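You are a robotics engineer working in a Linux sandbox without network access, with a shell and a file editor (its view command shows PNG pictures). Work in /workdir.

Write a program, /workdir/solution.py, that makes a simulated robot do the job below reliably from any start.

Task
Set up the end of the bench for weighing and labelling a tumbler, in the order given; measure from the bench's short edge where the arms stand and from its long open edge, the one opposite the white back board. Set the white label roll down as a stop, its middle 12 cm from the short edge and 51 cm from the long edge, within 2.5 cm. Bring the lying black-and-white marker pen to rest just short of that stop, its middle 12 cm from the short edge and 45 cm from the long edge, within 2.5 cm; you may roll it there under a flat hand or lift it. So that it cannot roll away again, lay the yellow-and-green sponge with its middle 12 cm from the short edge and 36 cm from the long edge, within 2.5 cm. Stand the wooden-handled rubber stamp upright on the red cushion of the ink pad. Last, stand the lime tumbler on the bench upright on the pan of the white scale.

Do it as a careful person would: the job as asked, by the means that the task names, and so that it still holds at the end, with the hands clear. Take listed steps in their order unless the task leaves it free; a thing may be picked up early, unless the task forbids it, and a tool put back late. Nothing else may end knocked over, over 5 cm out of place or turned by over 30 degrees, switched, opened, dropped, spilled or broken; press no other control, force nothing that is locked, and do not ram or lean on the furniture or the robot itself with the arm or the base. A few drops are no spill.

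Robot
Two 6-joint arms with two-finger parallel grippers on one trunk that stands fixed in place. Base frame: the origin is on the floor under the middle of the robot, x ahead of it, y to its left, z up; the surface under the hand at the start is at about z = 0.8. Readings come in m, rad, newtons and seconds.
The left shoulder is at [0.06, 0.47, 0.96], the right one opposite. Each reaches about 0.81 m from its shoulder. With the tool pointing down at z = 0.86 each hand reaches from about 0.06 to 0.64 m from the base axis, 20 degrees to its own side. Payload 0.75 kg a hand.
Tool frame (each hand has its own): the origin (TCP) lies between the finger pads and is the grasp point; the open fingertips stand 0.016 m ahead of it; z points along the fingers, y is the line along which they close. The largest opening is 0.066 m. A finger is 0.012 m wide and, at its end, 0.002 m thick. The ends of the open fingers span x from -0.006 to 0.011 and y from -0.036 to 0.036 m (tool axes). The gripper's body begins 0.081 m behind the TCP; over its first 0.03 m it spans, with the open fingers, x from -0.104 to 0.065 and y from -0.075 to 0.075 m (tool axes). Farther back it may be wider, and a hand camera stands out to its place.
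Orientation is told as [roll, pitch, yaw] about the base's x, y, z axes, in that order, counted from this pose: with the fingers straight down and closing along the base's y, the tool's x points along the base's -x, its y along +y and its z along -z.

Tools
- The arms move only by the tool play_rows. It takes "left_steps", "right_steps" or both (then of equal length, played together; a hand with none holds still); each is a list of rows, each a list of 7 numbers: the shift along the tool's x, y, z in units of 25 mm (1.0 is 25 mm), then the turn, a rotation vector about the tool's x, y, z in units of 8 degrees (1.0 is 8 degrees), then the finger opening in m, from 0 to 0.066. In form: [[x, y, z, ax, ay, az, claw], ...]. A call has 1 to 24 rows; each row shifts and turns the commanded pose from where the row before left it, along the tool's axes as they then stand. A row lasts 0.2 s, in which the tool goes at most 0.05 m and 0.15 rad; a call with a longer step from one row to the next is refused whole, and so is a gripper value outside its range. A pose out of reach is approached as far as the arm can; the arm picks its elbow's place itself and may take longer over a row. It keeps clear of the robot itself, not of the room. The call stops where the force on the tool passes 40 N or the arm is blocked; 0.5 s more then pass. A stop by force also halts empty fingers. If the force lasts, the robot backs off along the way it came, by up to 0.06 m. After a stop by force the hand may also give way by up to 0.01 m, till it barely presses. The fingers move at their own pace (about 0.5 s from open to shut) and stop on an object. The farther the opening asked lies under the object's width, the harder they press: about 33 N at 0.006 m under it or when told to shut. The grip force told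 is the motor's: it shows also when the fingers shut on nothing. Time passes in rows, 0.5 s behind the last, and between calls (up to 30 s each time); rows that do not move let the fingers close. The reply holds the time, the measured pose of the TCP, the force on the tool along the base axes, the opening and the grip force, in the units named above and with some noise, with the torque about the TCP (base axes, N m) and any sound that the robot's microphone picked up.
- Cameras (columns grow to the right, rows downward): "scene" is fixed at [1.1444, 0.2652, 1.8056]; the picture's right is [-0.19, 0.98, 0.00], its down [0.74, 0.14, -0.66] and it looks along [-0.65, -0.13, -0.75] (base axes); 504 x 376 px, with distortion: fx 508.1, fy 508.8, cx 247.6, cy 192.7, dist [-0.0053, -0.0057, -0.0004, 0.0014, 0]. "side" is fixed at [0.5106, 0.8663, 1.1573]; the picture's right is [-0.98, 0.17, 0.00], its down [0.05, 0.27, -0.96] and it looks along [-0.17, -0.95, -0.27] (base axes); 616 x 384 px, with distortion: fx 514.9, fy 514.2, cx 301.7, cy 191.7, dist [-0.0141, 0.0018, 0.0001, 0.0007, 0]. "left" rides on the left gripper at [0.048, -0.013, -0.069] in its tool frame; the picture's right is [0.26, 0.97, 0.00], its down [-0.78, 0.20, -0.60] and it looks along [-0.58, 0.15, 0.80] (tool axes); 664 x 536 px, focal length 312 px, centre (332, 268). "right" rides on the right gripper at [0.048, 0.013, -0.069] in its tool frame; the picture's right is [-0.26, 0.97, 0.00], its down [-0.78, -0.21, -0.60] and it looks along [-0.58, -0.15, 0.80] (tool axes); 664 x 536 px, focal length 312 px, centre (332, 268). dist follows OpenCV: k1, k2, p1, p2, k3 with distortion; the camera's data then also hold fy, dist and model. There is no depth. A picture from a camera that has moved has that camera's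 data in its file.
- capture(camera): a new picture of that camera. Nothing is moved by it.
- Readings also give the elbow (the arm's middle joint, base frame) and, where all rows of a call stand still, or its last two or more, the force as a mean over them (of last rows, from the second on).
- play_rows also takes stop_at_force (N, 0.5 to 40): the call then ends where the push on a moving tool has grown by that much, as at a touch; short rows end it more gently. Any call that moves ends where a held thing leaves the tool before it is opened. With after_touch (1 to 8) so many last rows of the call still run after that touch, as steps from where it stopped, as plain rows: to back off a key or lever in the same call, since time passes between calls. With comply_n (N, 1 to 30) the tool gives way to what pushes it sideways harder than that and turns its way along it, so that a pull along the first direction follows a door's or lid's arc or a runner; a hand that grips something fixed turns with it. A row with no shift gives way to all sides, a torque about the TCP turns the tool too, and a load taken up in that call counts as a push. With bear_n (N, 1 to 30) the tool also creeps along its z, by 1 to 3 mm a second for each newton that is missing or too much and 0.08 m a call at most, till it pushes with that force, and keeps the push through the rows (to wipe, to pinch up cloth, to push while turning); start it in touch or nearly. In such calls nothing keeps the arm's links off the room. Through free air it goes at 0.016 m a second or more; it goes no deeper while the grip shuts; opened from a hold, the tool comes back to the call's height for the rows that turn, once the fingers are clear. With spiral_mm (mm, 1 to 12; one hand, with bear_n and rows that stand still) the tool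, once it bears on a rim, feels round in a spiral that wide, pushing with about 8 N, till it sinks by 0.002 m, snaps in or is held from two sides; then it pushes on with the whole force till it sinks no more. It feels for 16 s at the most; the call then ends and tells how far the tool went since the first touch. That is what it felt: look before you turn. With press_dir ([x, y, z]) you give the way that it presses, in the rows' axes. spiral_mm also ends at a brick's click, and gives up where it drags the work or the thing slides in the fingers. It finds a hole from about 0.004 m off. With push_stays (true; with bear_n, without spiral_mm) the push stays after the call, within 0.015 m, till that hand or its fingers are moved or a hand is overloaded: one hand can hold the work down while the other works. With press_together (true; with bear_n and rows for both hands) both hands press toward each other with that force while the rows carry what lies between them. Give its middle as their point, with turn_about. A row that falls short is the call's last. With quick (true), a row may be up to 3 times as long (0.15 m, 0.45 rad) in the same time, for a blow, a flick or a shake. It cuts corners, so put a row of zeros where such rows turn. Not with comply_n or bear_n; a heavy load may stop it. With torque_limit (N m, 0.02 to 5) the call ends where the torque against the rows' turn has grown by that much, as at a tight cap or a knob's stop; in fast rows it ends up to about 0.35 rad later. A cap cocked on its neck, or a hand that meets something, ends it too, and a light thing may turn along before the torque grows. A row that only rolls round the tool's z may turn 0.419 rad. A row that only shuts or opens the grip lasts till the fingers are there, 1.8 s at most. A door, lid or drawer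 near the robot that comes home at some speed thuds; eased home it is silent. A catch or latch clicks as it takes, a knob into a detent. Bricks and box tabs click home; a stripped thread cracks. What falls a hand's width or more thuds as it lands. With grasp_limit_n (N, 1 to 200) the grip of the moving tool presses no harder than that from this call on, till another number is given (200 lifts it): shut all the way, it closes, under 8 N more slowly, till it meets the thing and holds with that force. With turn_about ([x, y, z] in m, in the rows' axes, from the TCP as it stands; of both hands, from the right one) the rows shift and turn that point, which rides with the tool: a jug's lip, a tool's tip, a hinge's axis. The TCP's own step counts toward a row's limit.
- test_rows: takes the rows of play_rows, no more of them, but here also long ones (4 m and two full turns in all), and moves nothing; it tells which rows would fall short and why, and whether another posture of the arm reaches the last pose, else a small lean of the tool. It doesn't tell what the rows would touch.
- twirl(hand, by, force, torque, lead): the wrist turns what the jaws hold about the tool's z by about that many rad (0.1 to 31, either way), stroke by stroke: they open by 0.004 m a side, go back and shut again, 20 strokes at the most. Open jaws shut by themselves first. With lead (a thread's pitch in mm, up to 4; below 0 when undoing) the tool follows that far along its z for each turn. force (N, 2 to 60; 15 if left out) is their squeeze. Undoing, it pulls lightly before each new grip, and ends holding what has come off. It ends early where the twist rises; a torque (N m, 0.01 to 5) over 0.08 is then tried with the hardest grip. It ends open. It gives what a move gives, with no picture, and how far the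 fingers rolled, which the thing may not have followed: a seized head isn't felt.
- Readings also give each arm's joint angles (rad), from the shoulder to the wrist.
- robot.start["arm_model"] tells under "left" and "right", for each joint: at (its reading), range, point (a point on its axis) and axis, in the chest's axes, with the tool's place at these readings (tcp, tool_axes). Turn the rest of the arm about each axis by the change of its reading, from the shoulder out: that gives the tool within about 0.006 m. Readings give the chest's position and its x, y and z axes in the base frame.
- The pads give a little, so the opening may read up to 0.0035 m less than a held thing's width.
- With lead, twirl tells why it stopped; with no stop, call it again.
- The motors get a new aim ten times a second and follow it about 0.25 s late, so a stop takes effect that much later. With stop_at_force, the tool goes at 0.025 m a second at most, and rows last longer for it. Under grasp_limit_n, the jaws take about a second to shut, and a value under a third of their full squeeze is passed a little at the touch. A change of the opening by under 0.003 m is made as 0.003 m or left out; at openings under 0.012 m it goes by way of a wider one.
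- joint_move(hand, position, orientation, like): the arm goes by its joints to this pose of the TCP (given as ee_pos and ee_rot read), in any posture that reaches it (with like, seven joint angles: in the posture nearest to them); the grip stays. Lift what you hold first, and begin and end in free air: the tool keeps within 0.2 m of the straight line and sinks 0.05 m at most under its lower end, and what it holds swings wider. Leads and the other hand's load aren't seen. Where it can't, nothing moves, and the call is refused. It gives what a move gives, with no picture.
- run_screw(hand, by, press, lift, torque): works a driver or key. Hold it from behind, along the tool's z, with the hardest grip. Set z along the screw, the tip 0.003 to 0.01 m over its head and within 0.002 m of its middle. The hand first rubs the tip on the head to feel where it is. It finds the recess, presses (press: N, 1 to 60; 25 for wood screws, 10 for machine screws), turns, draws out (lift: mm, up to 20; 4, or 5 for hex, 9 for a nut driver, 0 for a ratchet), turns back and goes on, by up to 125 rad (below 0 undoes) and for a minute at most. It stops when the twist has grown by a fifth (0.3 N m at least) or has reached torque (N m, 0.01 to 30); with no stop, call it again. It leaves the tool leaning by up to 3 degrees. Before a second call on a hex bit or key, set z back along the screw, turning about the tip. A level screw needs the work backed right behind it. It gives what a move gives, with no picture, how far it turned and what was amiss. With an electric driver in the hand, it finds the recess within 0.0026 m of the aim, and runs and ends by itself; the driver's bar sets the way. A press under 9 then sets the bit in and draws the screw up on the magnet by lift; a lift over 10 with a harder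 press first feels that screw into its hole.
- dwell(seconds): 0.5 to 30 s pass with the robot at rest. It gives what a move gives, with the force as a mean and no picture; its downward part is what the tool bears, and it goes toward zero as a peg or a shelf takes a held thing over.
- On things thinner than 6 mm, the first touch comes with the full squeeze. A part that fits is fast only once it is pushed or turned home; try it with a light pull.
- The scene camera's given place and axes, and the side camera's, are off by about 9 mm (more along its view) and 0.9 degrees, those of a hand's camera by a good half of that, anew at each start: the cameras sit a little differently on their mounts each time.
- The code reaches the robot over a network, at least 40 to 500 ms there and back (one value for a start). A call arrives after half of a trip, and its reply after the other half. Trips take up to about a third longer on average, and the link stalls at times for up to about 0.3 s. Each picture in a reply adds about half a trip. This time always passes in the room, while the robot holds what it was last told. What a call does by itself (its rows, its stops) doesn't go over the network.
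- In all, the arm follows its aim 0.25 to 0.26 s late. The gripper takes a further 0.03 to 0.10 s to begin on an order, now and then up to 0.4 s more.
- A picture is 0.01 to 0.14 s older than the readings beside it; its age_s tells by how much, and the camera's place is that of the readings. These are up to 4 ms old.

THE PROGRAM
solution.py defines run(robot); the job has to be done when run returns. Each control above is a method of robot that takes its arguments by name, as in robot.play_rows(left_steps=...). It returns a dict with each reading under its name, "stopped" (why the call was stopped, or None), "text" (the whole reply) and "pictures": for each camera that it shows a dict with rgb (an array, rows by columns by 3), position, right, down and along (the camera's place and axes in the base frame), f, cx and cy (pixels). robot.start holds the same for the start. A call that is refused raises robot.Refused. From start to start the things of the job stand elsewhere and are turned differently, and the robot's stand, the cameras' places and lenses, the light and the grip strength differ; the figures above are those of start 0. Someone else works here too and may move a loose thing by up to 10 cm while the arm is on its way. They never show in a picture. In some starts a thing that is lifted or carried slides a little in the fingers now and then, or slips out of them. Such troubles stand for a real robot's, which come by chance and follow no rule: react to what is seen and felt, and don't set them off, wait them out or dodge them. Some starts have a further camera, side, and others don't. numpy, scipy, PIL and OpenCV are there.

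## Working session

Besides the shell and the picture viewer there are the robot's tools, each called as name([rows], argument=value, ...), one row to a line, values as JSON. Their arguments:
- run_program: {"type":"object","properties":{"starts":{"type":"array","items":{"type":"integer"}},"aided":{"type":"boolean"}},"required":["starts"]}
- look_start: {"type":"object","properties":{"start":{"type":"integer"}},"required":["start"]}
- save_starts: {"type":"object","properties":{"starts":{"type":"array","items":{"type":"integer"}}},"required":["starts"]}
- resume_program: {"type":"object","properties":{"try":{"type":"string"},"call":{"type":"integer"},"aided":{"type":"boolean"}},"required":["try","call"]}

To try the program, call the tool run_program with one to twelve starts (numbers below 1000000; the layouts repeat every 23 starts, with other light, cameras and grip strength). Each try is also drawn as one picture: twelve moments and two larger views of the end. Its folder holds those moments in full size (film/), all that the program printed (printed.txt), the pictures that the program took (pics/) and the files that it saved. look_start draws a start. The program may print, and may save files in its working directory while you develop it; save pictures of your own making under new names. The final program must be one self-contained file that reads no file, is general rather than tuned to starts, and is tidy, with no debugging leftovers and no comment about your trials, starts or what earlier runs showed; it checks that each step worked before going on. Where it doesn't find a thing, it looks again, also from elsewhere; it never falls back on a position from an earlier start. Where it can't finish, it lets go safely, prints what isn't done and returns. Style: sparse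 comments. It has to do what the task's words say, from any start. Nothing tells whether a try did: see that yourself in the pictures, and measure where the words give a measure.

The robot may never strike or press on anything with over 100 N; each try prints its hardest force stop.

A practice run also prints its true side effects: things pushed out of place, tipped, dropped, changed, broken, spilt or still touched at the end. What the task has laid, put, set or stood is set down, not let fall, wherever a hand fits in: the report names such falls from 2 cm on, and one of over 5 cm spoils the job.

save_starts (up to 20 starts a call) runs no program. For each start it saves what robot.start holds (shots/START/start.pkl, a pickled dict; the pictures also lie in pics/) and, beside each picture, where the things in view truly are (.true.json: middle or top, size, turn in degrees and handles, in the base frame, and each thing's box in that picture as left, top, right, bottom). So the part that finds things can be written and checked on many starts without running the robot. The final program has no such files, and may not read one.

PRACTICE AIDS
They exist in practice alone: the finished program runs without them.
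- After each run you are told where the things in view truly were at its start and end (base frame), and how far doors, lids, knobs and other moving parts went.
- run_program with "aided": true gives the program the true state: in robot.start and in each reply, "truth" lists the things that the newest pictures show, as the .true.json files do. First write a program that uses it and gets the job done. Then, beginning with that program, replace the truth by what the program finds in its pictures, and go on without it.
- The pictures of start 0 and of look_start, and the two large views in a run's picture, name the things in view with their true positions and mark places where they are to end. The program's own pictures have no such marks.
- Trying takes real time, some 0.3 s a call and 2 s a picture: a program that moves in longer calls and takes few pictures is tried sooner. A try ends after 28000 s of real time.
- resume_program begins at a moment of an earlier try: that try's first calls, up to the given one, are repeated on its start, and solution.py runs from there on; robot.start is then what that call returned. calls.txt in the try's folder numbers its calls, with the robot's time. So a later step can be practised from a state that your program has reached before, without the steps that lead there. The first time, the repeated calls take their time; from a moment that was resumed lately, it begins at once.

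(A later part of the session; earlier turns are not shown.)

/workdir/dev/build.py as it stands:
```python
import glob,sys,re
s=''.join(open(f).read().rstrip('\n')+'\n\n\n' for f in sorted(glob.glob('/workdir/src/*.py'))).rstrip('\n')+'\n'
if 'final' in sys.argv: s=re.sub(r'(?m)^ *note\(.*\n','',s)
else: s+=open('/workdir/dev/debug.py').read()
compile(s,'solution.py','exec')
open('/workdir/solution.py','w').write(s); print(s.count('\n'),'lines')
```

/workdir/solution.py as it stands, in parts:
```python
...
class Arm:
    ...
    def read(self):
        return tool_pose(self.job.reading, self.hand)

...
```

run_program(starts=[117,126,142,148,158,145,153,155], aided=true)

```text
start 117: the program ran to its end; ended at 284 s after 153 calls; force stops 0; side effects: none; picture: runs/038_start117/film.png
truly, at the start (base frame, m): label roll middle [0.305, -0.409, 0.822], turned 64.0 degrees; marker pen middle [0.301, -0.127, 0.809], turned 0.0 degrees; sponge middle [0.457, 0.06, 0.816]; rubber stamp middle [0.507, -0.362, 0.839], turned 84.0 degrees; ink pad top [0.597, -0.386, 0.814], turned -79.0 degrees; lime travel tumbler middle [0.52, -0.164, 0.897], turned -175.0 degrees; kitchen scale pan top [0.677, -0.148, 0.818], turned 180.0 degrees; tumbler lid middle [0.52, -0.164, 0.985], turned -175.0 degrees; kitchen scale tare button middle [0.622, -0.044, 0.819], slid to -0.0 (shut 0.0, open 0.002); ink pad middle [0.633, -0.379, 0.808], turned -79.0 degrees
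truly, at the end (base frame, m): label roll middle [0.352, -0.256, 0.822], turned 64.0 degrees; marker pen middle [0.354, -0.195, 0.809], turned 0.0 degrees; sponge middle [0.351, -0.11, 0.816]; rubber stamp middle [0.603, -0.387, 0.853], turned 101.0 degrees; ink pad top [0.597, -0.386, 0.814], turned -79.0 degrees; lime travel tumbler middle [0.68, -0.149, 0.915], turned -156.0 degrees; kitchen scale pan top [0.677, -0.148, 0.818], turned 180.0 degrees
truly, parts that move: kitchen scale tare button slides from 0 (shut) to 2 (open) mm: -0 at the start, -0 to -0 on the way, -0 at the end; top drawer unit drawer slides from 0 (shut) to 455 (open) mm: 0 at the start, 0 to 0 on the way, 0 at the end; right counter flask box lid turns from 0 (shut) to 170 (open) degrees: -0 at the start, -0 to -0 on the way, -0 at the end
  4 DRAW_IN left
All five things are in place.
calls 153 pictures 59 cpu 40

start 126: the program ran to its end; ended at 365 s after 189 calls; force stops 0; side effects: none; picture: runs/038_start126/film.png
truly, at the start (base frame, m): label roll middle [0.409, -0.224, 0.822], turned 80.0 degrees; bench top top [0.95, -0.14, 0.8], turned -90.0 degrees; marker pen middle [0.428, 0.021, 0.809], turned 0.0 degrees; sponge middle [0.531, 0.263, 0.816]; rubber stamp middle [0.474, -0.129, 0.839], turned 83.0 degrees; ink pad top [0.681, -0.268, 0.814], turned 99.0 degrees; lime travel tumbler middle [0.492, -0.042, 0.897], turned -38.0 degrees; kitchen scale pan top [0.647, -0.048, 0.818], turned -180.0 degrees; tumbler lid middle [0.492, -0.042, 0.985], turned -38.0 degrees; ink pad middle [0.645, -0.274, 0.808], turned 99.0 degrees; kitchen scale tare button middle [0.592, 0.056, 0.819], slid to -0.0 (shut 0.0, open 0.002); kitchen scale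 middle [0.647, -0.03, 0.809], turned -180.0 degrees
truly, at the end (base frame, m): label roll middle [0.349, -0.158, 0.822], turned 84.0 degrees; bench top top [0.95, -0.14, 0.8], turned -90.0 degrees; marker pen middle [0.352, -0.103, 0.809], turned -7.0 degrees; sponge middle [0.353, -0.006, 0.816]; rubber stamp middle [0.687, -0.26, 0.853], turned 89.0 degrees; ink pad top [0.681, -0.268, 0.814], turned 99.0 degrees; lime travel tumbler middle [0.634, -0.062, 0.915], turned -18.0 degrees; kitchen scale pan top [0.647, -0.048, 0.818], turned -180.0 degrees
truly, parts that move: kitchen scale tare button slides from 0 (shut) to 2 (open) mm: -0 at the start, -0 to -0 on the way, -0 at the end; top drawer unit drawer slides from 0 (shut) to 455 (open) mm: 0 at the start, 0 to 0 on the way, 0 at the end; right counter flask box lid turns from 0 (shut) to 170 (open) degrees: -0 at the start, -0 to -0 on the way, -0 at the end
 16 MISHAP the roll is not where it was
 20 FIND ['roll'] right
 86 RIGHTING
 97 MISHAP the fingers did not get the sponge
All five things are in place.
calls 189 pictures 72 cpu 49

start 142: the program ran to its end; ended at 342 s after 163 calls; force stops 0; side effects: none; picture: runs/038_start142/film.png
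truly, at the start (base frame, m): label roll middle [0.394, -0.419, 0.822], turned 180.0 degrees; marker pen middle [0.422, -0.076, 0.809], turned 0.0 degrees; sponge middle [0.448, 0.137, 0.816]; rubber stamp middle [0.507, -0.392, 0.839], turned 149.0 degrees; ink pad top [0.631, -0.359, 0.814], turned -138.0 degrees; lime travel tumbler middle [0.47, -0.145, 0.897], turned -70.0 degrees; kitchen scale pan top [0.658, -0.148, 0.818], turned -180.0 degrees; tumbler lid middle [0.47, -0.145, 0.985], turned -70.0 degrees; kitchen scale tare button middle [0.603, -0.044, 0.819], slid to -0.0 (shut 0.0, open 0.002); kitchen scale middle [0.658, -0.13, 0.809], turned -180.0 degrees
truly, at the end (base frame, m): label roll middle [0.35, -0.258, 0.822], turned 178.0 degrees; marker pen middle [0.352, -0.199, 0.809], turned -6.0 degrees; sponge middle [0.349, -0.108, 0.816]; rubber stamp middle [0.636, -0.357, 0.853], turned -138.0 degrees; ink pad top [0.631, -0.359, 0.814], turned -138.0 degrees; lime travel tumbler middle [0.661, -0.146, 0.915], turned -66.0 degrees; kitchen scale pan top [0.658, -0.148, 0.818], turned -180.0 degrees
truly, parts that move: kitchen scale tare button slides from 0 (shut) to 2 (open) mm: -0 at the start, -0 to -0 on the way, -0 at the end; top drawer unit drawer slides from 0 (shut) to 455 (open) mm: 0 at the start, 0 to 0 on the way, 0 at the end; right counter flask box lid turns from 0 (shut) to 170 (open) degrees: -0 at the start, -0 to -0 on the way, -0 at the end
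  4 DRAW_IN left
 18 MISHAP something has moved
 22 FIND ['roll'] right
All five things are in place.
calls 163 pictures 65 cpu 44

start 148: the program ran to its end; ended at 278 s after 154 calls; force stops 0; side effects: none; picture: runs/038_start148/film.png
truly, at the start (base frame, m): label roll middle [0.376, -0.411, 0.822], turned -46.0 degrees; bench top top [0.95, -0.24, 0.8], turned -90.0 degrees; marker pen middle [0.412, -0.061, 0.809], turned 0.0 degrees; sponge middle [0.574, 0.062, 0.816]; rubber stamp middle [0.462, -0.336, 0.839], turned 75.0 degrees; ink pad top [0.606, -0.327, 0.814], turned -151.0 degrees; lime travel tumbler middle [0.507, -0.173, 0.897], turned -92.0 degrees; kitchen scale pan top [0.652, -0.148, 0.818], turned -180.0 degrees; tumbler lid middle [0.507, -0.173, 0.985], turned -92.0 degrees; kitchen scale tare button middle [0.597, -0.044, 0.819], slid to -0.0 (shut 0.0, open 0.002); ink pad middle [0.624, -0.359, 0.808], turned -151.0 degrees; kitchen scale middle [0.652, -0.13, 0.809], turned -180.0 degrees
truly, at the end (base frame, m): label roll middle [0.337, -0.258, 0.822], turned -47.0 degrees; bench top top [0.95, -0.24, 0.8], turned -90.0 degrees; marker pen middle [0.346, -0.194, 0.809], turned -8.0 degrees; sponge middle [0.346, -0.103, 0.816]; rubber stamp middle [0.609, -0.326, 0.853], turned 30.0 degrees; ink pad top [0.606, -0.327, 0.814], turned -151.0 degrees; lime travel tumbler middle [0.653, -0.148, 0.915], turned -91.0 degrees; kitchen scale pan top [0.652, -0.148, 0.818], turned -180.0 degrees
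truly, parts that move: kitchen scale tare button slides from 0 (shut) to 2 (open) mm: -0 at the start, -0 to -0 on the way, -0 at the end; top drawer unit drawer slides from 0 (shut) to 455 (open) mm: 0 at the start, 0 to 0 on the way, 0 at the end; right counter flask box lid turns from 0 (shut) to 170 (open) degrees: -0 at the start, -0 to -0 on the way, -0 at the end
  4 DRAW_IN left
All five things are in place.
calls 154 pictures 59 cpu 40

start 158: the program ran to its end; ended at 286 s after 152 calls; force stops 0; side effects: none; picture: runs/038_start158/film.png
truly, at the start (base frame, m): label roll middle [0.286, -0.36, 0.822], turned 137.0 degrees; marker pen middle [0.371, -0.085, 0.809], turned 0.0 degrees; sponge middle [0.446, 0.043, 0.816]; rubber stamp middle [0.521, -0.407, 0.839], turned -79.0 degrees; ink pad top [0.661, -0.352, 0.814], turned -103.0 degrees; lime travel tumbler middle [0.47, -0.187, 0.897], turned 129.0 degrees; kitchen scale pan top [0.694, -0.148, 0.818], turned 180.0 degrees; tumbler lid middle [0.47, -0.187, 0.985], turned 129.0 degrees; kitchen scale tare button middle [0.639, -0.044, 0.819], slid to -0.0 (shut 0.0, open 0.002); ink pad middle [0.696, -0.36, 0.808], turned -103.0 degrees
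truly, at the end (base frame, m): label roll middle [0.352, -0.26, 0.822], turned 138.0 degrees; marker pen middle [0.354, -0.191, 0.809], turned 0.0 degrees; sponge middle [0.352, -0.108, 0.816]; rubber stamp middle [0.666, -0.348, 0.853], turned 68.0 degrees; ink pad top [0.661, -0.352, 0.814], turned -103.0 degrees; lime travel tumbler middle [0.697, -0.147, 0.915], turned 149.0 degrees; kitchen scale pan top [0.694, -0.148, 0.818], turned 180.0 degrees
truly, parts that move: kitchen scale tare button slides from 0 (shut) to 2 (open) mm: -0 at the start, -0 to -0 on the way, -0 at the end; top drawer unit drawer slides from 0 (shut) to 455 (open) mm: 0 at the start, 0 to 0 on the way, 0 at the end; right counter flask box lid turns from 0 (shut) to 170 (open) degrees: -0 at the start, -0 to -0 on the way, -0 at the end
  4 DRAW_IN left
All five things are in place.
calls 152 pictures 60 cpu 43

start 145: the program ran to its end; ended at 284 s after 157 calls; force stops 0; side effects: none; picture: runs/038_start145/film.png
truly, at the start (base frame, m): label roll middle [0.263, -0.369, 0.822], turned 61.0 degrees; bench top top [0.95, -0.24, 0.8], turned -90.0 degrees; marker pen middle [0.375, -0.078, 0.809], turned 0.0 degrees; sponge middle [0.509, 0.056, 0.816]; rubber stamp middle [0.512, -0.325, 0.839], turned -24.0 degrees; ink pad top [0.713, -0.337, 0.814], turned 116.0 degrees; lime travel tumbler middle [0.502, -0.22, 0.897], turned 0.0 degrees; kitchen scale pan top [0.661, -0.148, 0.818], turned 180.0 degrees; tumbler lid middle [0.502, -0.22, 0.985], turned 0.0 degrees; kitchen scale tare button middle [0.606, -0.044, 0.819], slid to -0.0 (shut 0.0, open 0.002); kitchen scale middle [0.661, -0.13, 0.809], turned 180.0 degrees
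truly, at the end (base frame, m): label roll middle [0.352, -0.257, 0.822], turned 62.0 degrees; bench top top [0.95, -0.24, 0.8], turned -90.0 degrees; marker pen middle [0.353, -0.192, 0.809], turned 0.0 degrees; sponge middle [0.353, -0.11, 0.816]; rubber stamp middle [0.717, -0.334, 0.853], turned -63.0 degrees; ink pad top [0.713, -0.337, 0.814], turned 116.0 degrees; lime travel tumbler middle [0.662, -0.144, 0.915], turned -21.0 degrees; kitchen scale pan top [0.661, -0.148, 0.818], turned 180.0 degrees
truly, parts that move: kitchen scale tare button slides from 0 (shut) to 2 (open) mm: -0 at the start, -0 to -0 on the way, -0 at the end; top drawer unit drawer slides from 0 (shut) to 455 (open) mm: 0 at the start, 0 to 0 on the way, 0 at the end; right counter flask box lid turns from 0 (shut) to 170 (open) degrees: -0 at the start, -0 to -0 on the way, -0 at the end
  4 DRAW_IN left
All five things are in place.
calls 157 pictures 60 cpu 42

start 153: the program ran to its end; ended at 296 s after 159 calls; force stops 0; side effects: none; picture: runs/038_start153/film.png
truly, at the start (base frame, m): label roll middle [0.297, -0.159, 0.822], turned -171.0 degrees; marker pen middle [0.35, 0.241, 0.809], turned 0.0 degrees; sponge middle [0.361, 0.344, 0.816]; rubber stamp middle [0.44, 0.049, 0.839], turned -4.0 degrees; ink pad top [0.633, -0.063, 0.814], turned -21.0 degrees; lime travel tumbler middle [0.348, 0.151, 0.897], turned -122.0 degrees; kitchen scale pan top [0.605, 0.163, 0.818], turned 180.0 degrees; tumbler lid middle [0.348, 0.151, 0.985], turned -122.0 degrees; ink pad middle [0.646, -0.029, 0.808], turned -21.0 degrees; kitchen scale middle [0.605, 0.181, 0.809], turned 180.0 degrees; kitchen scale tare button middle [0.55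, 0.267, 0.819], slid to -0.0 (shut 0.0, open 0.002); tumbler lid middle [0.78, -0.089, 0.985], turned 180.0 degrees
truly, at the end (base frame, m): label roll middle [0.351, -0.105, 0.822], turned -171.0 degrees; marker pen middle [0.35, -0.048, 0.809], turned -1.0 degrees; sponge middle [0.339, 0.042, 0.816]; rubber stamp middle [0.635, -0.063, 0.853], turned -13.0 degrees; ink pad top [0.633, -0.063, 0.814], turned -21.0 degrees; lime travel tumbler middle [0.607, 0.164, 0.915], turned -122.0 degrees; kitchen scale pan top [0.605, 0.163, 0.818], turned 180.0 degrees; tumbler lid middle [0.607, 0.164, 1.003], turned -122.0 degrees; kitchen scale tare button middle [0.55, 0.267, 0.819], slid to -0.0 (shut 0.0, open 0.002)
truly, parts that move: kitchen scale tare button slides from 0 (shut) to 2 (open) mm: -0 at the start, -0 to -0 on the way, -0 at the end; right counter flask box lid turns from 0 (shut) to 170 (open) degrees: -0 at the start, -0 to -0 on the way, -0 at the end; middle counter flask box lid turns from 0 (shut) to 170 (open) degrees: -0 at the start, -0 to -0 on the way, -0 at the end
All five things are in place.
calls 159 pictures 60 cpu 41

start 155: the program ran to its end; ended at 385 s after 208 calls; force stops 0; side effects: none; picture: runs/038_start155/film.png
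truly, at the start (base frame, m): label roll middle [0.386, -0.399, 0.822], turned -23.0 degrees; bench top top [0.95, -0.24, 0.8], turned -90.0 degrees; marker pen middle [0.391, -0.11, 0.809], turned 0.0 degrees; sponge middle [0.509, 0.079, 0.816]; rubber stamp middle [0.482, -0.326, 0.839], turned -1.0 degrees; ink pad top [0.744, -0.402, 0.814], turned 24.0 degrees; lime travel tumbler middle [0.549, -0.177, 0.897], turned -69.0 degrees; kitchen scale pan top [0.686, -0.148, 0.818], turned -180.0 degrees; tumbler lid middle [0.549, -0.177, 0.985], turned -69.0 degrees; kitchen scale tare button middle [0.631, -0.044, 0.819], slid to -0.0 (shut 0.0, open 0.002)
truly, at the end (base frame, m): label roll middle [0.354, -0.261, 0.822], turned -22.0 degrees; bench top top [0.95, -0.24, 0.8], turned -90.0 degrees; marker pen middle [0.349, -0.199, 0.809], turned 0.0 degrees; sponge middle [0.349, -0.11, 0.816]; rubber stamp middle [0.747, -0.404, 0.853], turned 24.0 degrees; ink pad top [0.744, -0.402, 0.814], turned 24.0 degrees; lime travel tumbler middle [0.689, -0.148, 0.915], turned -50.0 degrees; kitchen scale pan top [0.686, -0.148, 0.818], turned 180.0 degrees
truly, parts that move: kitchen scale tare button slides from 0 (shut) to 2 (open) mm: -0 at the start, -0 to -0 on the way, -0 at the end; top drawer unit drawer slides from 0 (shut) to 455 (open) mm: 0 at the start, 0 to 0 on the way, 0 at the end; right counter flask box lid turns from 0 (shut) to 170 (open) degrees: -0 at the start, -0 to -0 on the way, -0 at the end
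109   REFUGE True [-130.0, -0.0, -29.9, -9.4, 4.8, -0.0]
164   REFUGE True [0.0, 0.0, -2.6, 0.6, -0.3, 0.0]
All five things are in place.
calls 208 pictures 77 cpu 51
```

```bash
cd /workdir && export OMP_NUM_THREADS=1 && python dev/build.py final && cp solution.py dev/final_v2.py && grep -n "note(\|truth\|pickle\|open(\|start [0-9]\|__import__\|print(" solution.py; python -m pyflakes solution.py 2>&1 | head; python - <<'EOF'
import ast,re
s=open('/workdir/solution.py').read(); t=ast.parse(s)
names=[n.name for n in ast.walk(t) if isinstance(n,(ast.FunctionDef,ast.ClassDef))]+[x.id for n in t.body if isinstance(n,ast.Assign) for x in ast.walk(n.targets[0]) if isinstance(x,ast.Name)]
print('unused',[n for n in names if len(re.findall(r'\b'+n+r'\b',s))<2])
for f in ast.walk(t):
    if isinstance(f,ast.FunctionDef):
        st={x.id for x in ast.walk(f) if isinstance(x,ast.Name) and isinstance(x.ctx,ast.Store)}|{a.arg for a in f.args.args}
        ld={x.id for x in ast.walk(f) if isinstance(x,ast.Name) and isinstance(x.ctx,ast.Load)}
        if st-ld-{'_','self'}: print(f.name,st-ld-{'_','self'})
print(max(len(l) for l in s.split('\n')), s.count('\n'))
EOF
sed -n 1,60p solution.py; grep -n "^\s*#" solution.py; sed -n 100,135p runs/038_start155/notes.txt
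```

```text
1770 lines
1765:        print("Stopped:", mishap)
1770:    print("Not done: " + "; ".join(STEPS[name] for name in undone) if undone else "All five things are in place.")
python3.13: No module named pyflakes
unused ['__call__', '__mul__']
aim {'view'}
placed {'view'}
camera_terms {'body', 'pull', 'points', 'view', 'J'}
camera_terms {'body'}
158 1770
from contextlib import suppress

import cv2
import numpy as np
from scipy.interpolate import BSpline
from scipy.ndimage import maximum_filter1d
from scipy.spatial import ConvexHull
from scipy.spatial.transform import Rotation

TOP = 0.8
OPEN = 0.066
UP = np.array([0.0, 0.0, 1.0])
TOOL_DOWN = np.diag([-1.0, 1.0, -1.0])
HANDS = ("left", "right")
rad = np.radians


def rot(v):
    return Rotation.from_rotvec(v).as_matrix()


def rotvec(m):
    return Rotation.from_matrix(m).as_rotvec()


def rot_z(a):
    c, s = np.cos(a), np.sin(a)
    return np.array([[c, -s, 0.0], [s, c, 0.0], [0.0, 0.0, 1.0]])


def upright(R):
    """The nearest orientation that is not tilted."""
    return rot_z(np.arctan2(R[1, 0] - R[0, 1], R[0, 0] + R[1, 1]))


def norm(v):
    return np.linalg.norm(v, axis=-1)


def wrap(a, period=2 * np.pi):
    return (a + period / 2) % period - period / 2


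class Pose:
    def __init__(self, p=(0, 0, 0), R=None):
        self.p = np.array(p, float)
        self.R = np.eye(3) if R is None else np.array(R, float)

    def __call__(self, points):
        return np.asarray(points) @ self.R.T + self.p

    def __mul__(self, other):
        return Pose(self(other.p), self.R @ other.R)

    def inv(self):
        return Pose(-self.p @ self.R, self.R.T)

    def nudged(self, d):
        return Pose(self.p + d[:3], rot(d[3:]) @ self.R)

108:# ---------------------------------------------------------------- shapes
184:# For the coarse search: (colour class, wanted or not, points on or around the thing).
204:# ---------------------------------------------------------------- pictures
207:# Channel: weights of R, G, B and the least step that counts as an outline.
394:# ---------------------------------------------------------------- estimation
896:        # A fixed camera would only repeat its own mistake, so another one has to confirm what it finds.
914:# ---------------------------------------------------------------- planning
915:# A stance of the hand is [x, y, z, yaw, roll, pitch]: the TCP, and the turns away from pointing straight down.
958:# Upright prisms: centre x, y, half sizes, corner radius, height. The pad's lid may lie on either side.
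1086:# ---------------------------------------------------------------- moving
1204:# ---------------------------------------------------------------- the job
1214:# Hand, point on the bench and direction of view, for a search of the whole work area.
 79   look scene ro1.4 pe1.2 st1.4 pa1.4 tu1.4 sc1.3
 80   look left ro1.3 tu1.4  [2, -5, 1] [0.1, -1.7, -1.5]
 80   held 0.0457 5.4 [0.0, 0.0, 0.0] [0.0, 0.0, 0.0]
 81     move 0.008 miss [-0.2, 0.2, 0.2, -0.1, 0.3, 0.2]
 82     move 0.004 miss [-0.3, 1.2, -5.0, 0.2, 0.2, 0.1]
 82   set [-0.2552, 1.1855, 1.0197, 2.8341, 3.2756, 0.9666]
 85     move 0.012 miss [0.2, -0.3, 2.5, 0.1, 0.1, -0.1]
 86     move 0.015 miss [1.8, -0.2, 0.0, -0.5, 0.1, 0.0]
 87   look left ro1.4 pe1.0 sp1.4 tu1.4  [2, -6, 0] [0.3, -1.7, -0.8]
 88     move 0.015 miss [-1.4, 1.3, 2.6, 0.2, -0.3, -0.1]
 89   look left ro1.4 pe1.1 sp1.3 pa0.9 tu1.4 sc0.9  [2, -6, 1] [0.4, -1.8, -0.8]
 90   look scene ro1.4 pe1.1 sp1.2 st1.4 pa1.4 tu1.4 sc1.3
 91   look side ro1.3 pe0.9 st1.1 pa1.4 tu1.4 sc1.3
 91 PLACED sponge [-0.39, -2.546, 0.2584]
 91    option stamp right [-47.0, 0.0, 48.0] -21.0 [0.0, 0.0, 0.0] 3.5773 0.7031
 91 PLAN stamp right  [-47.0, 0.0, 48.0]
 93     move 0.03 miss [-2.7, -3.9, 2.8, 1.6, -0.9, 0.1]
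 95     move 0.03 miss [2.5, -1.4, 5.4, 0.6, -0.9, -0.2]
 96   look right st1.2 pa1.2  [6, 6, 4] [0.2, -1.4, 1.9]
 97     move 0.012 miss [0.3, -0.0, -2.2, -0.0, 0.1, 0.1]
 98     move 0.012 miss [-0.2, -0.4, 0.4, -0.0, 0.2, 0.2]
 99   look right st1.2 pa0.9  [6, 6, 3] [0.4, -1.1, 1.9]
100     move 0.012 miss [-0.9, 0.4, 0.9, 0.2, -0.1, -0.1]
102     move 0.007 miss [0.4, -0.0, -1.0, 0.0, 0.1, 0.1]
103   gripped 0.0297 33.1 [0.1349, 0.4599, -0.7001, -0.631, 1.089, 0.8705]
104   stirred False 27458
104   look right pa1.3  [6, 7, 2] [0.2, -0.9, 2.0]
105     move 0.01 miss [-0.7, -0.3, 4.0, -0.1, -0.0, -0.1]
106   stirred 0.0 27458
106   look right pa1.3  [7, 7, 3] [-0.1, -1.1, 2.1]
106   held 0.0297 32.8 [0.0, 0.0, 0.0] [0.0, 0.0, 0.0]
107     move 0.02 miss [2.2, -2.3, 0.6, -0.6, -0.7, 0.6]
108   look scene pe1.2 sp1.3 pa1.4 tu1.4 sc1.3
109   stirred 7.4065 27395
109   load 1.1444 0.9807 0.5351 0.6 3.0843
109   look right   [6, 5, 6] [-1.4, -1.4, 1.3]
```

run_program(starts=[200,201,202,203,204,205,206,207,208,209,210,211])

```text
start 200: the program ran to its end; ended at 293 s after 148 calls; force stops 0; side effects: none; picture: runs/039_start200/film.png
truly, at the start (base frame, m): label roll middle [0.418, -0.2, 0.822], turned -135.0 degrees; marker pen middle [0.365, 0.101, 0.809], turned 0.0 degrees; sponge middle [0.434, 0.207, 0.816]; rubber stamp middle [0.441, -0.284, 0.839], turned -174.0 degrees; ink pad top [0.605, -0.26, 0.814], turned -173.0 degrees; lime travel tumbler middle [0.493, -0.058, 0.897], turned -79.0 degrees; kitchen scale pan top [0.628, -0.048, 0.818], turned 180.0 degrees; tumbler lid middle [0.493, -0.058, 0.985], turned -79.0 degrees; kitchen scale tare button middle [0.573, 0.056, 0.819], slid to -0.0 (shut 0.0, open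 0.002); kitchen scale middle [0.628, -0.03, 0.809], turned 180.0 degrees; ink pad middle [0.609, -0.296, 0.808], turned -173.0 degrees
truly, at the end (base frame, m): label roll middle [0.352, -0.153, 0.822], turned -139.0 degrees; bench top top [0.95, -0.14, 0.8], turned -90.0 degrees; marker pen middle [0.351, -0.096, 0.809], turned -15.0 degrees; sponge middle [0.349, -0.006, 0.816]; rubber stamp middle [0.606, -0.259, 0.853], turned -172.0 degrees; ink pad top [0.605, -0.26, 0.814], turned -173.0 degrees; lime travel tumbler middle [0.63, -0.048, 0.915], turned -59.0 degrees; kitchen scale pan top [0.628, -0.048, 0.818], turned 180.0 degrees
truly, parts that move: kitchen scale tare button slides from 0 (shut) to 2 (open) mm: -0 at the start, -0 to -0 on the way, -0 at the end; top drawer unit drawer slides from 0 (shut) to 455 (open) mm: 0 at the start, 0 to 0 on the way, 0 at the end; right counter flask box lid turns from 0 (shut) to 170 (open) degrees: -0 at the start, -0 to -0 on the way, -0 at the end
All five things are in place.

start 201: the program ran to its end; ended at 274 s after 155 calls; force stops 0; side effects: none; picture: runs/039_start201/film.png
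truly, at the start (base frame, m): label roll middle [0.386, -0.399, 0.822], turned -23.0 degrees; bench top top [0.95, -0.24, 0.8], turned -90.0 degrees; marker pen middle [0.391, -0.11, 0.809], turned 0.0 degrees; sponge middle [0.509, 0.079, 0.816]; rubber stamp middle [0.482, -0.326, 0.839], turned -1.0 degrees; ink pad top [0.744, -0.402, 0.814], turned 24.0 degrees; lime travel tumbler middle [0.549, -0.177, 0.897], turned -69.0 degrees; kitchen scale pan top [0.686, -0.148, 0.818], turned 180.0 degrees; tumbler lid middle [0.549, -0.177, 0.985], turned -69.0 degrees; kitchen scale tare button middle [0.631, -0.044, 0.819], slid to -0.0 (shut 0.0, open 0.002)
truly, at the end (base frame, m): label roll middle [0.353, -0.266, 0.822], turned -23.0 degrees; bench top top [0.95, -0.24, 0.8], turned -90.0 degrees; marker pen middle [0.349, -0.202, 0.809], turned 0.0 degrees; sponge middle [0.347, -0.108, 0.816]; rubber stamp middle [0.748, -0.403, 0.853], turned 24.0 degrees; ink pad top [0.744, -0.402, 0.814], turned 24.0 degrees; lime travel tumbler middle [0.693, -0.148, 0.915], turned -51.0 degrees; kitchen scale pan top [0.686, -0.148, 0.818], turned 180.0 degrees
truly, parts that move: kitchen scale tare button slides from 0 (shut) to 2 (open) mm: -0 at the start, -0 to -0 on the way, -0 at the end; top drawer unit drawer slides from 0 (shut) to 455 (open) mm: 0 at the start, 0 to 0 on the way, 0 at the end; right counter flask box lid turns from 0 (shut) to 170 (open) degrees: -0 at the start, -0 to -0 on the way, -0 at the end
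All five things are in place.

start 202: the program ran to its end; ended at 291 s after 155 calls; force stops 0; side effects: none; picture: runs/039_start202/film.png
truly, at the start (base frame, m): label roll middle [0.466, -0.399, 0.822], turned 115.0 degrees; marker pen middle [0.497, 0.021, 0.809], turned 0.0 degrees; sponge middle [0.497, 0.153, 0.816]; rubber stamp middle [0.488, -0.298, 0.839], turned -179.0 degrees; ink pad top [0.65, -0.288, 0.814], turned -78.0 degrees; lime travel tumbler middle [0.513, -0.126, 0.897], turned -147.0 degrees; kitchen scale pan top [0.676, -0.098, 0.818], turned 180.0 degrees; tumbler lid middle [0.513, -0.126, 0.985], turned -147.0 degrees; ink pad middle [0.686, -0.28, 0.808], turned -78.0 degrees; kitchen scale tare button middle [0.621, 0.006, 0.819], slid to -0.0 (shut 0.0, open 0.002)
truly, at the end (base frame, m): label roll middle [0.352, -0.212, 0.822], turned 156.0 degrees; marker pen middle [0.352, -0.154, 0.809], turned -7.0 degrees; sponge middle [0.348, -0.058, 0.816]; rubber stamp middle [0.656, -0.285, 0.853], turned 99.0 degrees; ink pad top [0.65, -0.288, 0.814], turned -78.0 degrees; lime travel tumbler middle [0.662, -0.112, 0.915], turned -127.0 degrees; kitchen scale pan top [0.676, -0.098, 0.818], turned 180.0 degrees
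truly, parts that move: kitchen scale tare button slides from 0 (shut) to 2 (open) mm: -0 at the start, -0 to -0 on the way, -0 at the end; top drawer unit drawer slides from 0 (shut) to 455 (open) mm: 0 at the start, 0 to 0 on the way, 0 at the end; right counter flask box lid turns from 0 (shut) to 170 (open) degrees: -0 at the start, -0 to -0 on the way, -0 at the end
All five things are in place.

start 203: the program ran to its end; ended at 357 s after 160 calls; force stops 0; side effects: none; picture: runs/039_start203/film.png
truly, at the start (base frame, m): label roll middle [0.347, -0.288, 0.822], turned -71.0 degrees; bench top top [0.95, -0.19, 0.8], turned -90.0 degrees; marker pen middle [0.488, 0.051, 0.809], turned 0.0 degrees; sponge middle [0.488, 0.179, 0.816]; rubber stamp middle [0.516, -0.211, 0.839], turned -89.0 degrees; ink pad top [0.631, -0.332, 0.814], turned 106.0 degrees; lime travel tumbler middle [0.523, -0.087, 0.897], turned 0.0 degrees; kitchen scale pan top [0.655, -0.098, 0.818], turned 180.0 degrees; tumbler lid middle [0.523, -0.087, 0.985], turned 0.0 degrees; kitchen scale tare button middle [0.6, 0.006, 0.819], slid to -0.0 (shut 0.0, open 0.002)
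truly, at the end (base frame, m): label roll middle [0.352, -0.202, 0.822], turned -70.0 degrees; bench top top [0.95, -0.19, 0.8], turned -90.0 degrees; marker pen middle [0.348, -0.144, 0.809], turned -6.0 degrees; sponge middle [0.35, -0.056, 0.816]; rubber stamp middle [0.636, -0.332, 0.853], turned -84.0 degrees; ink pad top [0.631, -0.332, 0.814], turned 106.0 degrees; lime travel tumbler middle [0.655, -0.096, 0.915], turned 20.0 degrees; kitchen scale pan top [0.655, -0.098, 0.818], turned 180.0 degrees
truly, parts that move: kitchen scale tare button slides from 0 (shut) to 2 (open) mm: -0 at the start, -0 to -0 on the way, -0 at the end; top drawer unit drawer slides from 0 (shut) to 455 (open) mm: 0 at the start, 0 to 0 on the way, 0 at the end; right counter flask box lid turns from 0 (shut) to 170 (open) degrees: -0 at the start, -0 to -0 on the way, -0 at the end
All five things are in place.

start 204: the program ran to its end; ended at 310 s after 152 calls; force stops 0; side effects: none; picture: runs/039_start204/film.png
truly, at the start (base frame, m): label roll middle [0.286, -0.36, 0.822], turned 137.0 degrees; marker pen middle [0.371, -0.085, 0.809], turned 0.0 degrees; sponge middle [0.446, 0.043, 0.816]; rubber stamp middle [0.521, -0.407, 0.839], turned -79.0 degrees; ink pad top [0.661, -0.352, 0.814], turned -103.0 degrees; lime travel tumbler middle [0.47, -0.187, 0.897], turned 129.0 degrees; kitchen scale pan top [0.694, -0.148, 0.818], turned 180.0 degrees; tumbler lid middle [0.47, -0.187, 0.985], turned 129.0 degrees; kitchen scale tare button middle [0.639, -0.044, 0.819], slid to -0.0 (shut 0.0, open 0.002); ink pad middle [0.696, -0.36, 0.808], turned -103.0 degrees
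truly, at the end (base frame, m): label roll middle [0.353, -0.26, 0.822], turned 139.0 degrees; marker pen middle [0.352, -0.19, 0.809], turned 0.0 degrees; sponge middle [0.348, -0.111, 0.816]; rubber stamp middle [0.664, -0.35, 0.853], turned 65.0 degrees; ink pad top [0.661, -0.352, 0.814], turned -103.0 degrees; lime travel tumbler middle [0.694, -0.146, 0.915], turned 149.0 degrees; kitchen scale pan top [0.694, -0.148, 0.818], turned 180.0 degrees
truly, parts that move: kitchen scale tare button slides from 0 (shut) to 2 (open) mm: -0 at the start, -0 to -0 on the way, -0 at the end; top drawer unit drawer slides from 0 (shut) to 455 (open) mm: 0 at the start, 0 to 0 on the way, 0 at the end; right counter flask box lid turns from 0 (shut) to 170 (open) degrees: -0 at the start, -0 to -0 on the way, -0 at the end
All five things are in place.

start 205: the program ran to its end; ended at 308 s after 173 calls; force stops 0; side effects: none; picture: runs/039_start205/film.png
truly, at the start (base frame, m): label roll middle [0.304, -0.381, 0.822], turned -26.0 degrees; marker pen middle [0.495, 0.021, 0.809], turned 0.0 degrees; sponge middle [0.614, 0.097, 0.816]; rubber stamp middle [0.493, -0.287, 0.839], turned -63.0 degrees; ink pad top [0.653, -0.368, 0.814], turned -75.0 degrees; lime travel tumbler middle [0.545, -0.098, 0.897], turned 79.0 degrees; kitchen scale pan top [0.679, -0.098, 0.818], turned -180.0 degrees; tumbler lid middle [0.545, -0.098, 0.985], turned 79.0 degrees; kitchen scale tare button middle [0.624, 0.006, 0.819], slid to -0.0 (shut 0.0, open 0.002); ink pad middle [0.688, -0.359, 0.808], turned -75.0 degrees
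truly, at the end (base frame, m): label roll middle [0.351, -0.208, 0.822], turned -12.0 degrees; marker pen middle [0.345, -0.147, 0.809], turned -7.0 degrees; sponge middle [0.35, -0.06, 0.816]; rubber stamp middle [0.655, -0.368, 0.853], turned -76.0 degrees; ink pad top [0.653, -0.368, 0.814], turned -75.0 degrees; lime travel tumbler middle [0.665, -0.112, 0.915], turned 103.0 degrees; kitchen scale pan top [0.679, -0.098, 0.818], turned -180.0 degrees
truly, parts that move: kitchen scale tare button slides from 0 (shut) to 2 (open) mm: -0 at the start, -0 to -0 on the way, -0 at the end; top drawer unit drawer slides from 0 (shut) to 455 (open) mm: 0 at the start, 0 to 0 on the way, 0 at the end; right counter flask box lid turns from 0 (shut) to 170 (open) degrees: -0 at the start, -0 to -0 on the way, -0 at the end
All five things are in place.

start 206: the program ran to its end; ended at 344 s after 164 calls; force stops 0; side effects: none; picture: runs/039_start206/film.png
truly, at the start (base frame, m): label roll middle [0.347, -0.281, 0.822], turned 158.0 degrees; bench top top [1.0, -0.14, 0.8], turned -90.0 degrees; marker pen middle [0.366, -0.02, 0.809], turned 0.0 degrees; sponge middle [0.407, 0.105, 0.816]; rubber stamp middle [0.447, -0.285, 0.839], turned 62.0 degrees; ink pad top [0.621, -0.303, 0.814], turned -102.0 degrees; lime travel tumbler middle [0.521, 0.022, 0.897], turned -5.0 degrees; kitchen scale pan top [0.655, -0.082, 0.818], turned 180.0 degrees; tumbler lid middle [0.521, 0.022, 0.985], turned -5.0 degrees; kitchen scale tare button middle [0.6, 0.022, 0.819], slid to -0.0 (shut 0.0, open 0.002); kitchen scale middle [0.655, -0.064, 0.809], turned 180.0 degrees
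truly, at the end (base frame, m): label roll middle [0.4, -0.161, 0.822], turned 156.0 degrees; bench top top [1.0, -0.14, 0.8], turned -90.0 degrees; marker pen middle [0.402, -0.093, 0.809], turned 0.0 degrees; sponge middle [0.399, -0.009, 0.816]; rubber stamp middle [0.627, -0.304, 0.853], turned 79.0 degrees; ink pad top [0.622, -0.303, 0.814], turned -102.0 degrees; lime travel tumbler middle [0.641, -0.096, 0.915], turned -4.0 degrees; kitchen scale pan top [0.655, -0.082, 0.818], turned 180.0 degrees
truly, parts that move: kitchen scale tare button slides from 0 (shut) to 2 (open) mm: -0 at the start, -0 to -0 on the way, -0 at the end; top drawer unit drawer slides from 0 (shut) to 455 (open) mm: 0 at the start, 0 to 0 on the way, 0 at the end; right counter flask box lid turns from 0 (shut) to 170 (open) degrees: -0 at the start, -0 to -0 on the way, -0 at the end
All five things are in place.

start 207: the program ran to its end; ended at 387 s after 200 calls; force stops 0; side effects: none; picture: runs/039_start207/film.png
truly, at the start (base frame, m): label roll middle [0.36, 0.04, 0.822], turned 33.0 degrees; marker pen middle [0.35, 0.25, 0.809], turned 0.0 degrees; sponge middle [0.441, 0.328, 0.816]; rubber stamp middle [0.452, 0.058, 0.839], turned -94.0 degrees; ink pad top [0.529, -0.04, 0.814], turned -87.0 degrees; lime travel tumbler middle [0.429, 0.138, 0.897], turned -86.0 degrees; kitchen scale pan top [0.605, 0.172, 0.818], turned 180.0 degrees; tumbler lid middle [0.429, 0.138, 0.985], turned -86.0 degrees; ink pad middle [0.565, -0.038, 0.808], turned -87.0 degrees; kitchen scale tare button middle [0.55, 0.276, 0.819], slid to -0.0 (shut 0.0, open 0.002); kitchen scale middle [0.605, 0.19, 0.809], turned 180.0 degrees; tumbler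 lid middle [0.78, -0.08, 0.985], turned 180.0 degrees; travel tumbler middle [0.78, -0.08, 0.897], turned 180.0 degrees
truly, at the end (base frame, m): label roll middle [0.355, -0.104, 0.822], turned -9.0 degrees; marker pen middle [0.349, -0.042, 0.809], turned 6.0 degrees; sponge middle [0.348, 0.042, 0.816]; rubber stamp middle [0.53, -0.038, 0.853], turned -87.0 degrees; ink pad top [0.529, -0.04, 0.814], turned -87.0 degrees; lime travel tumbler middle [0.606, 0.172, 0.915], turned -91.0 degrees; kitchen scale pan top [0.605, 0.172, 0.818], turned 180.0 degrees; tumbler lid middle [0.606, 0.172, 1.003], turned -91.0 degrees; kitchen scale tare button middle [0.55, 0.276, 0.819], slid to -0.0 (shut 0.0, open 0.002)
truly, parts that move: kitchen scale tare button slides from 0 (shut) to 2 (open) mm: -0 at the start, -0 to -0 on the way, -0 at the end; right counter flask box lid turns from 0 (shut) to 170 (open) degrees: -0 at the start, -0 to -0 on the way, -0 at the end; middle counter flask box lid turns from 0 (shut) to 170 (open) degrees: -0 at the start, -0 to -0 on the way, -0 at the end
All five things are in place.

start 208: the program ran to its end; ended at 279 s after 157 calls; force stops 0; side effects: none; picture: runs/039_start208/film.png
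truly, at the start (base frame, m): label roll middle [0.476, -0.355, 0.822], turned 88.0 degrees; marker pen middle [0.525, -0.061, 0.809], turned 0.0 degrees; sponge middle [0.559, 0.098, 0.816]; rubber stamp middle [0.482, -0.276, 0.839], turned -176.0 degrees; ink pad top [0.687, -0.324, 0.814], turned 156.0 degrees; lime travel tumbler middle [0.504, -0.199, 0.897], turned 42.0 degrees; kitchen scale pan top [0.695, -0.148, 0.818], turned 180.0 degrees; tumbler lid middle [0.504, -0.199, 0.985], turned 42.0 degrees; kitchen scale tare button middle [0.64, -0.044, 0.819], slid to -0.0 (shut 0.0, open 0.002)
truly, at the end (base frame, m): label roll middle [0.353, -0.253, 0.822], turned 110.0 degrees; marker pen middle [0.353, -0.192, 0.809], turned -6.0 degrees; sponge middle [0.349, -0.109, 0.816]; rubber stamp middle [0.691, -0.323, 0.853], turned 157.0 degrees; ink pad top [0.687, -0.324, 0.814], turned 156.0 degrees; lime travel tumbler middle [0.683, -0.163, 0.915], turned 61.0 degrees; kitchen scale pan top [0.695, -0.148, 0.818], turned 180.0 degrees
truly, parts that move: kitchen scale tare button slides from 0 (shut) to 2 (open) mm: -0 at the start, -0 to -0 on the way, -0 at the end; top drawer unit drawer slides from 0 (shut) to 455 (open) mm: 0 at the start, 0 to 0 on the way, 0 at the end; right counter flask box lid turns from 0 (shut) to 170 (open) degrees: -0 at the start, -0 to -0 on the way, -0 at the end
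All five things are in place.

start 209: the program ran to its end; ended at 264 s after 145 calls; force stops 0; side effects: none; picture: runs/039_start209/film.png
truly, at the start (base frame, m): label roll middle [0.305, -0.409, 0.822], turned 64.0 degrees; bench top top [0.95, -0.24, 0.8], turned -90.0 degrees; marker pen middle [0.301, -0.127, 0.809], turned 0.0 degrees; sponge middle [0.457, 0.06, 0.816]; rubber stamp middle [0.507, -0.362, 0.839], turned 84.0 degrees; ink pad top [0.597, -0.386, 0.814], turned -79.0 degrees; lime travel tumbler middle [0.52, -0.164, 0.897], turned -175.0 degrees; kitchen scale pan top [0.677, -0.148, 0.818], turned -180.0 degrees; tumbler lid middle [0.52, -0.164, 0.985], turned -175.0 degrees; ink pad middle [0.633, -0.379, 0.808], turned -79.0 degrees
truly, at the end (base frame, m): label roll middle [0.351, -0.265, 0.822], turned 65.0 degrees; bench top top [0.95, -0.24, 0.8], turned -90.0 degrees; marker pen middle [0.348, -0.2, 0.809], turned 1.0 degrees; sponge middle [0.354, -0.108, 0.816]; rubber stamp middle [0.602, -0.387, 0.853], turned 101.0 degrees; ink pad top [0.597, -0.386, 0.814], turned -79.0 degrees; lime travel tumbler middle [0.68, -0.15, 0.915], turned -155.0 degrees; kitchen scale pan top [0.677, -0.148, 0.818], turned -180.0 degrees
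truly, parts that move: kitchen scale tare button slides from 0 (shut) to 2 (open) mm: -0 at the start, -0 to -0 on the way, -0 at the end; top drawer unit drawer slides from 0 (shut) to 455 (open) mm: 0 at the start, 0 to 0 on the way, 0 at the end; right counter flask box lid turns from 0 (shut) to 170 (open) degrees: -0 at the start, -0 to -0 on the way, -0 at the end
All five things are in place.

start 210: the program ran to its end; ended at 323 s after 155 calls; force stops 0; side effects: none; picture: runs/039_start210/film.png
truly, at the start (base frame, m): label roll middle [0.395, -0.317, 0.822], turned 14.0 degrees; marker pen middle [0.431, 0.001, 0.809], turned 0.0 degrees; sponge middle [0.427, 0.164, 0.816]; rubber stamp middle [0.472, -0.252, 0.839], turned 116.0 degrees; ink pad top [0.655, -0.299, 0.814], turned -57.0 degrees; lime travel tumbler middle [0.491, -0.109, 0.897], turned 90.0 degrees; kitchen scale pan top [0.652, -0.048, 0.818], turned -180.0 degrees; tumbler lid middle [0.491, -0.109, 0.985], turned 90.0 degrees; kitchen scale tare button middle [0.597, 0.056, 0.819], slid to -0.0 (shut 0.0, open 0.002); ink pad middle [0.685, -0.279, 0.808], turned -57.0 degrees
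truly, at the end (base frame, m): label roll middle [0.349, -0.159, 0.822], turned 21.0 degrees; marker pen middle [0.352, -0.09, 0.809], turned 0.0 degrees; sponge middle [0.354, -0.006, 0.816]; rubber stamp middle [0.659, -0.297, 0.853], turned 113.0 degrees; ink pad top [0.655, -0.299, 0.814], turned -57.0 degrees; lime travel tumbler middle [0.636, -0.061, 0.915], turned 109.0 degrees; kitchen scale pan top [0.652, -0.048, 0.818], turned 180.0 degrees
truly, parts that move: kitchen scale tare button slides from 0 (shut) to 2 (open) mm: -0 at the start, -0 to -0 on the way, -0 at the end; top drawer unit drawer slides from 0 (shut) to 455 (open) mm: 0 at the start, 0 to 0 on the way, 0 at the end; right counter flask box lid turns from 0 (shut) to 170 (open) degrees: -0 at the start, -0 to -0 on the way, -0 at the end
All five things are in place.

start 211: the program ran to its end; ended at 312 s after 156 calls; force stops 0; side effects: none; picture: runs/039_start211/film.png
truly, at the start (base frame, m): label roll middle [0.394, -0.419, 0.822], turned 180.0 degrees; marker pen middle [0.422, -0.076, 0.809], turned 0.0 degrees; sponge middle [0.448, 0.137, 0.816]; rubber stamp middle [0.507, -0.392, 0.839], turned 149.0 degrees; ink pad top [0.63, -0.359, 0.814], turned -138.0 degrees; lime travel tumbler middle [0.47, -0.145, 0.897], turned -70.0 degrees; kitchen scale pan top [0.658, -0.148, 0.818], turned 180.0 degrees; tumbler lid middle [0.47, -0.145, 0.985], turned -70.0 degrees; kitchen scale tare button middle [0.603, -0.044, 0.819], slid to -0.0 (shut 0.0, open 0.002); ink pad middle [0.655, -0.386, 0.808], turned -138.0 degrees; kitchen scale middle [0.658, -0.13, 0.809], turned 180.0 degrees
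truly, at the end (base frame, m): label roll middle [0.35, -0.258, 0.822], turned 180.0 degrees; marker pen middle [0.356, -0.199, 0.809], turned -6.0 degrees; sponge middle [0.348, -0.108, 0.816]; rubber stamp middle [0.635, -0.36, 0.853], turned -138.0 degrees; ink pad top [0.631, -0.359, 0.814], turned -138.0 degrees; lime travel tumbler middle [0.658, -0.148, 0.915], turned -62.0 degrees; kitchen scale pan top [0.658, -0.148, 0.818], turned 180.0 degrees
truly, parts that move: kitchen scale tare button slides from 0 (shut) to 2 (open) mm: -0 at the start, -0 to -0 on the way, -0 at the end; top drawer unit drawer slides from 0 (shut) to 455 (open) mm: 0 at the start, 0 to 0 on the way, 0 at the end; right counter flask box lid turns from 0 (shut) to 170 (open) degrees: -0 at the start, -0 to -0 on the way, -0 at the end
All five things are in place.
```

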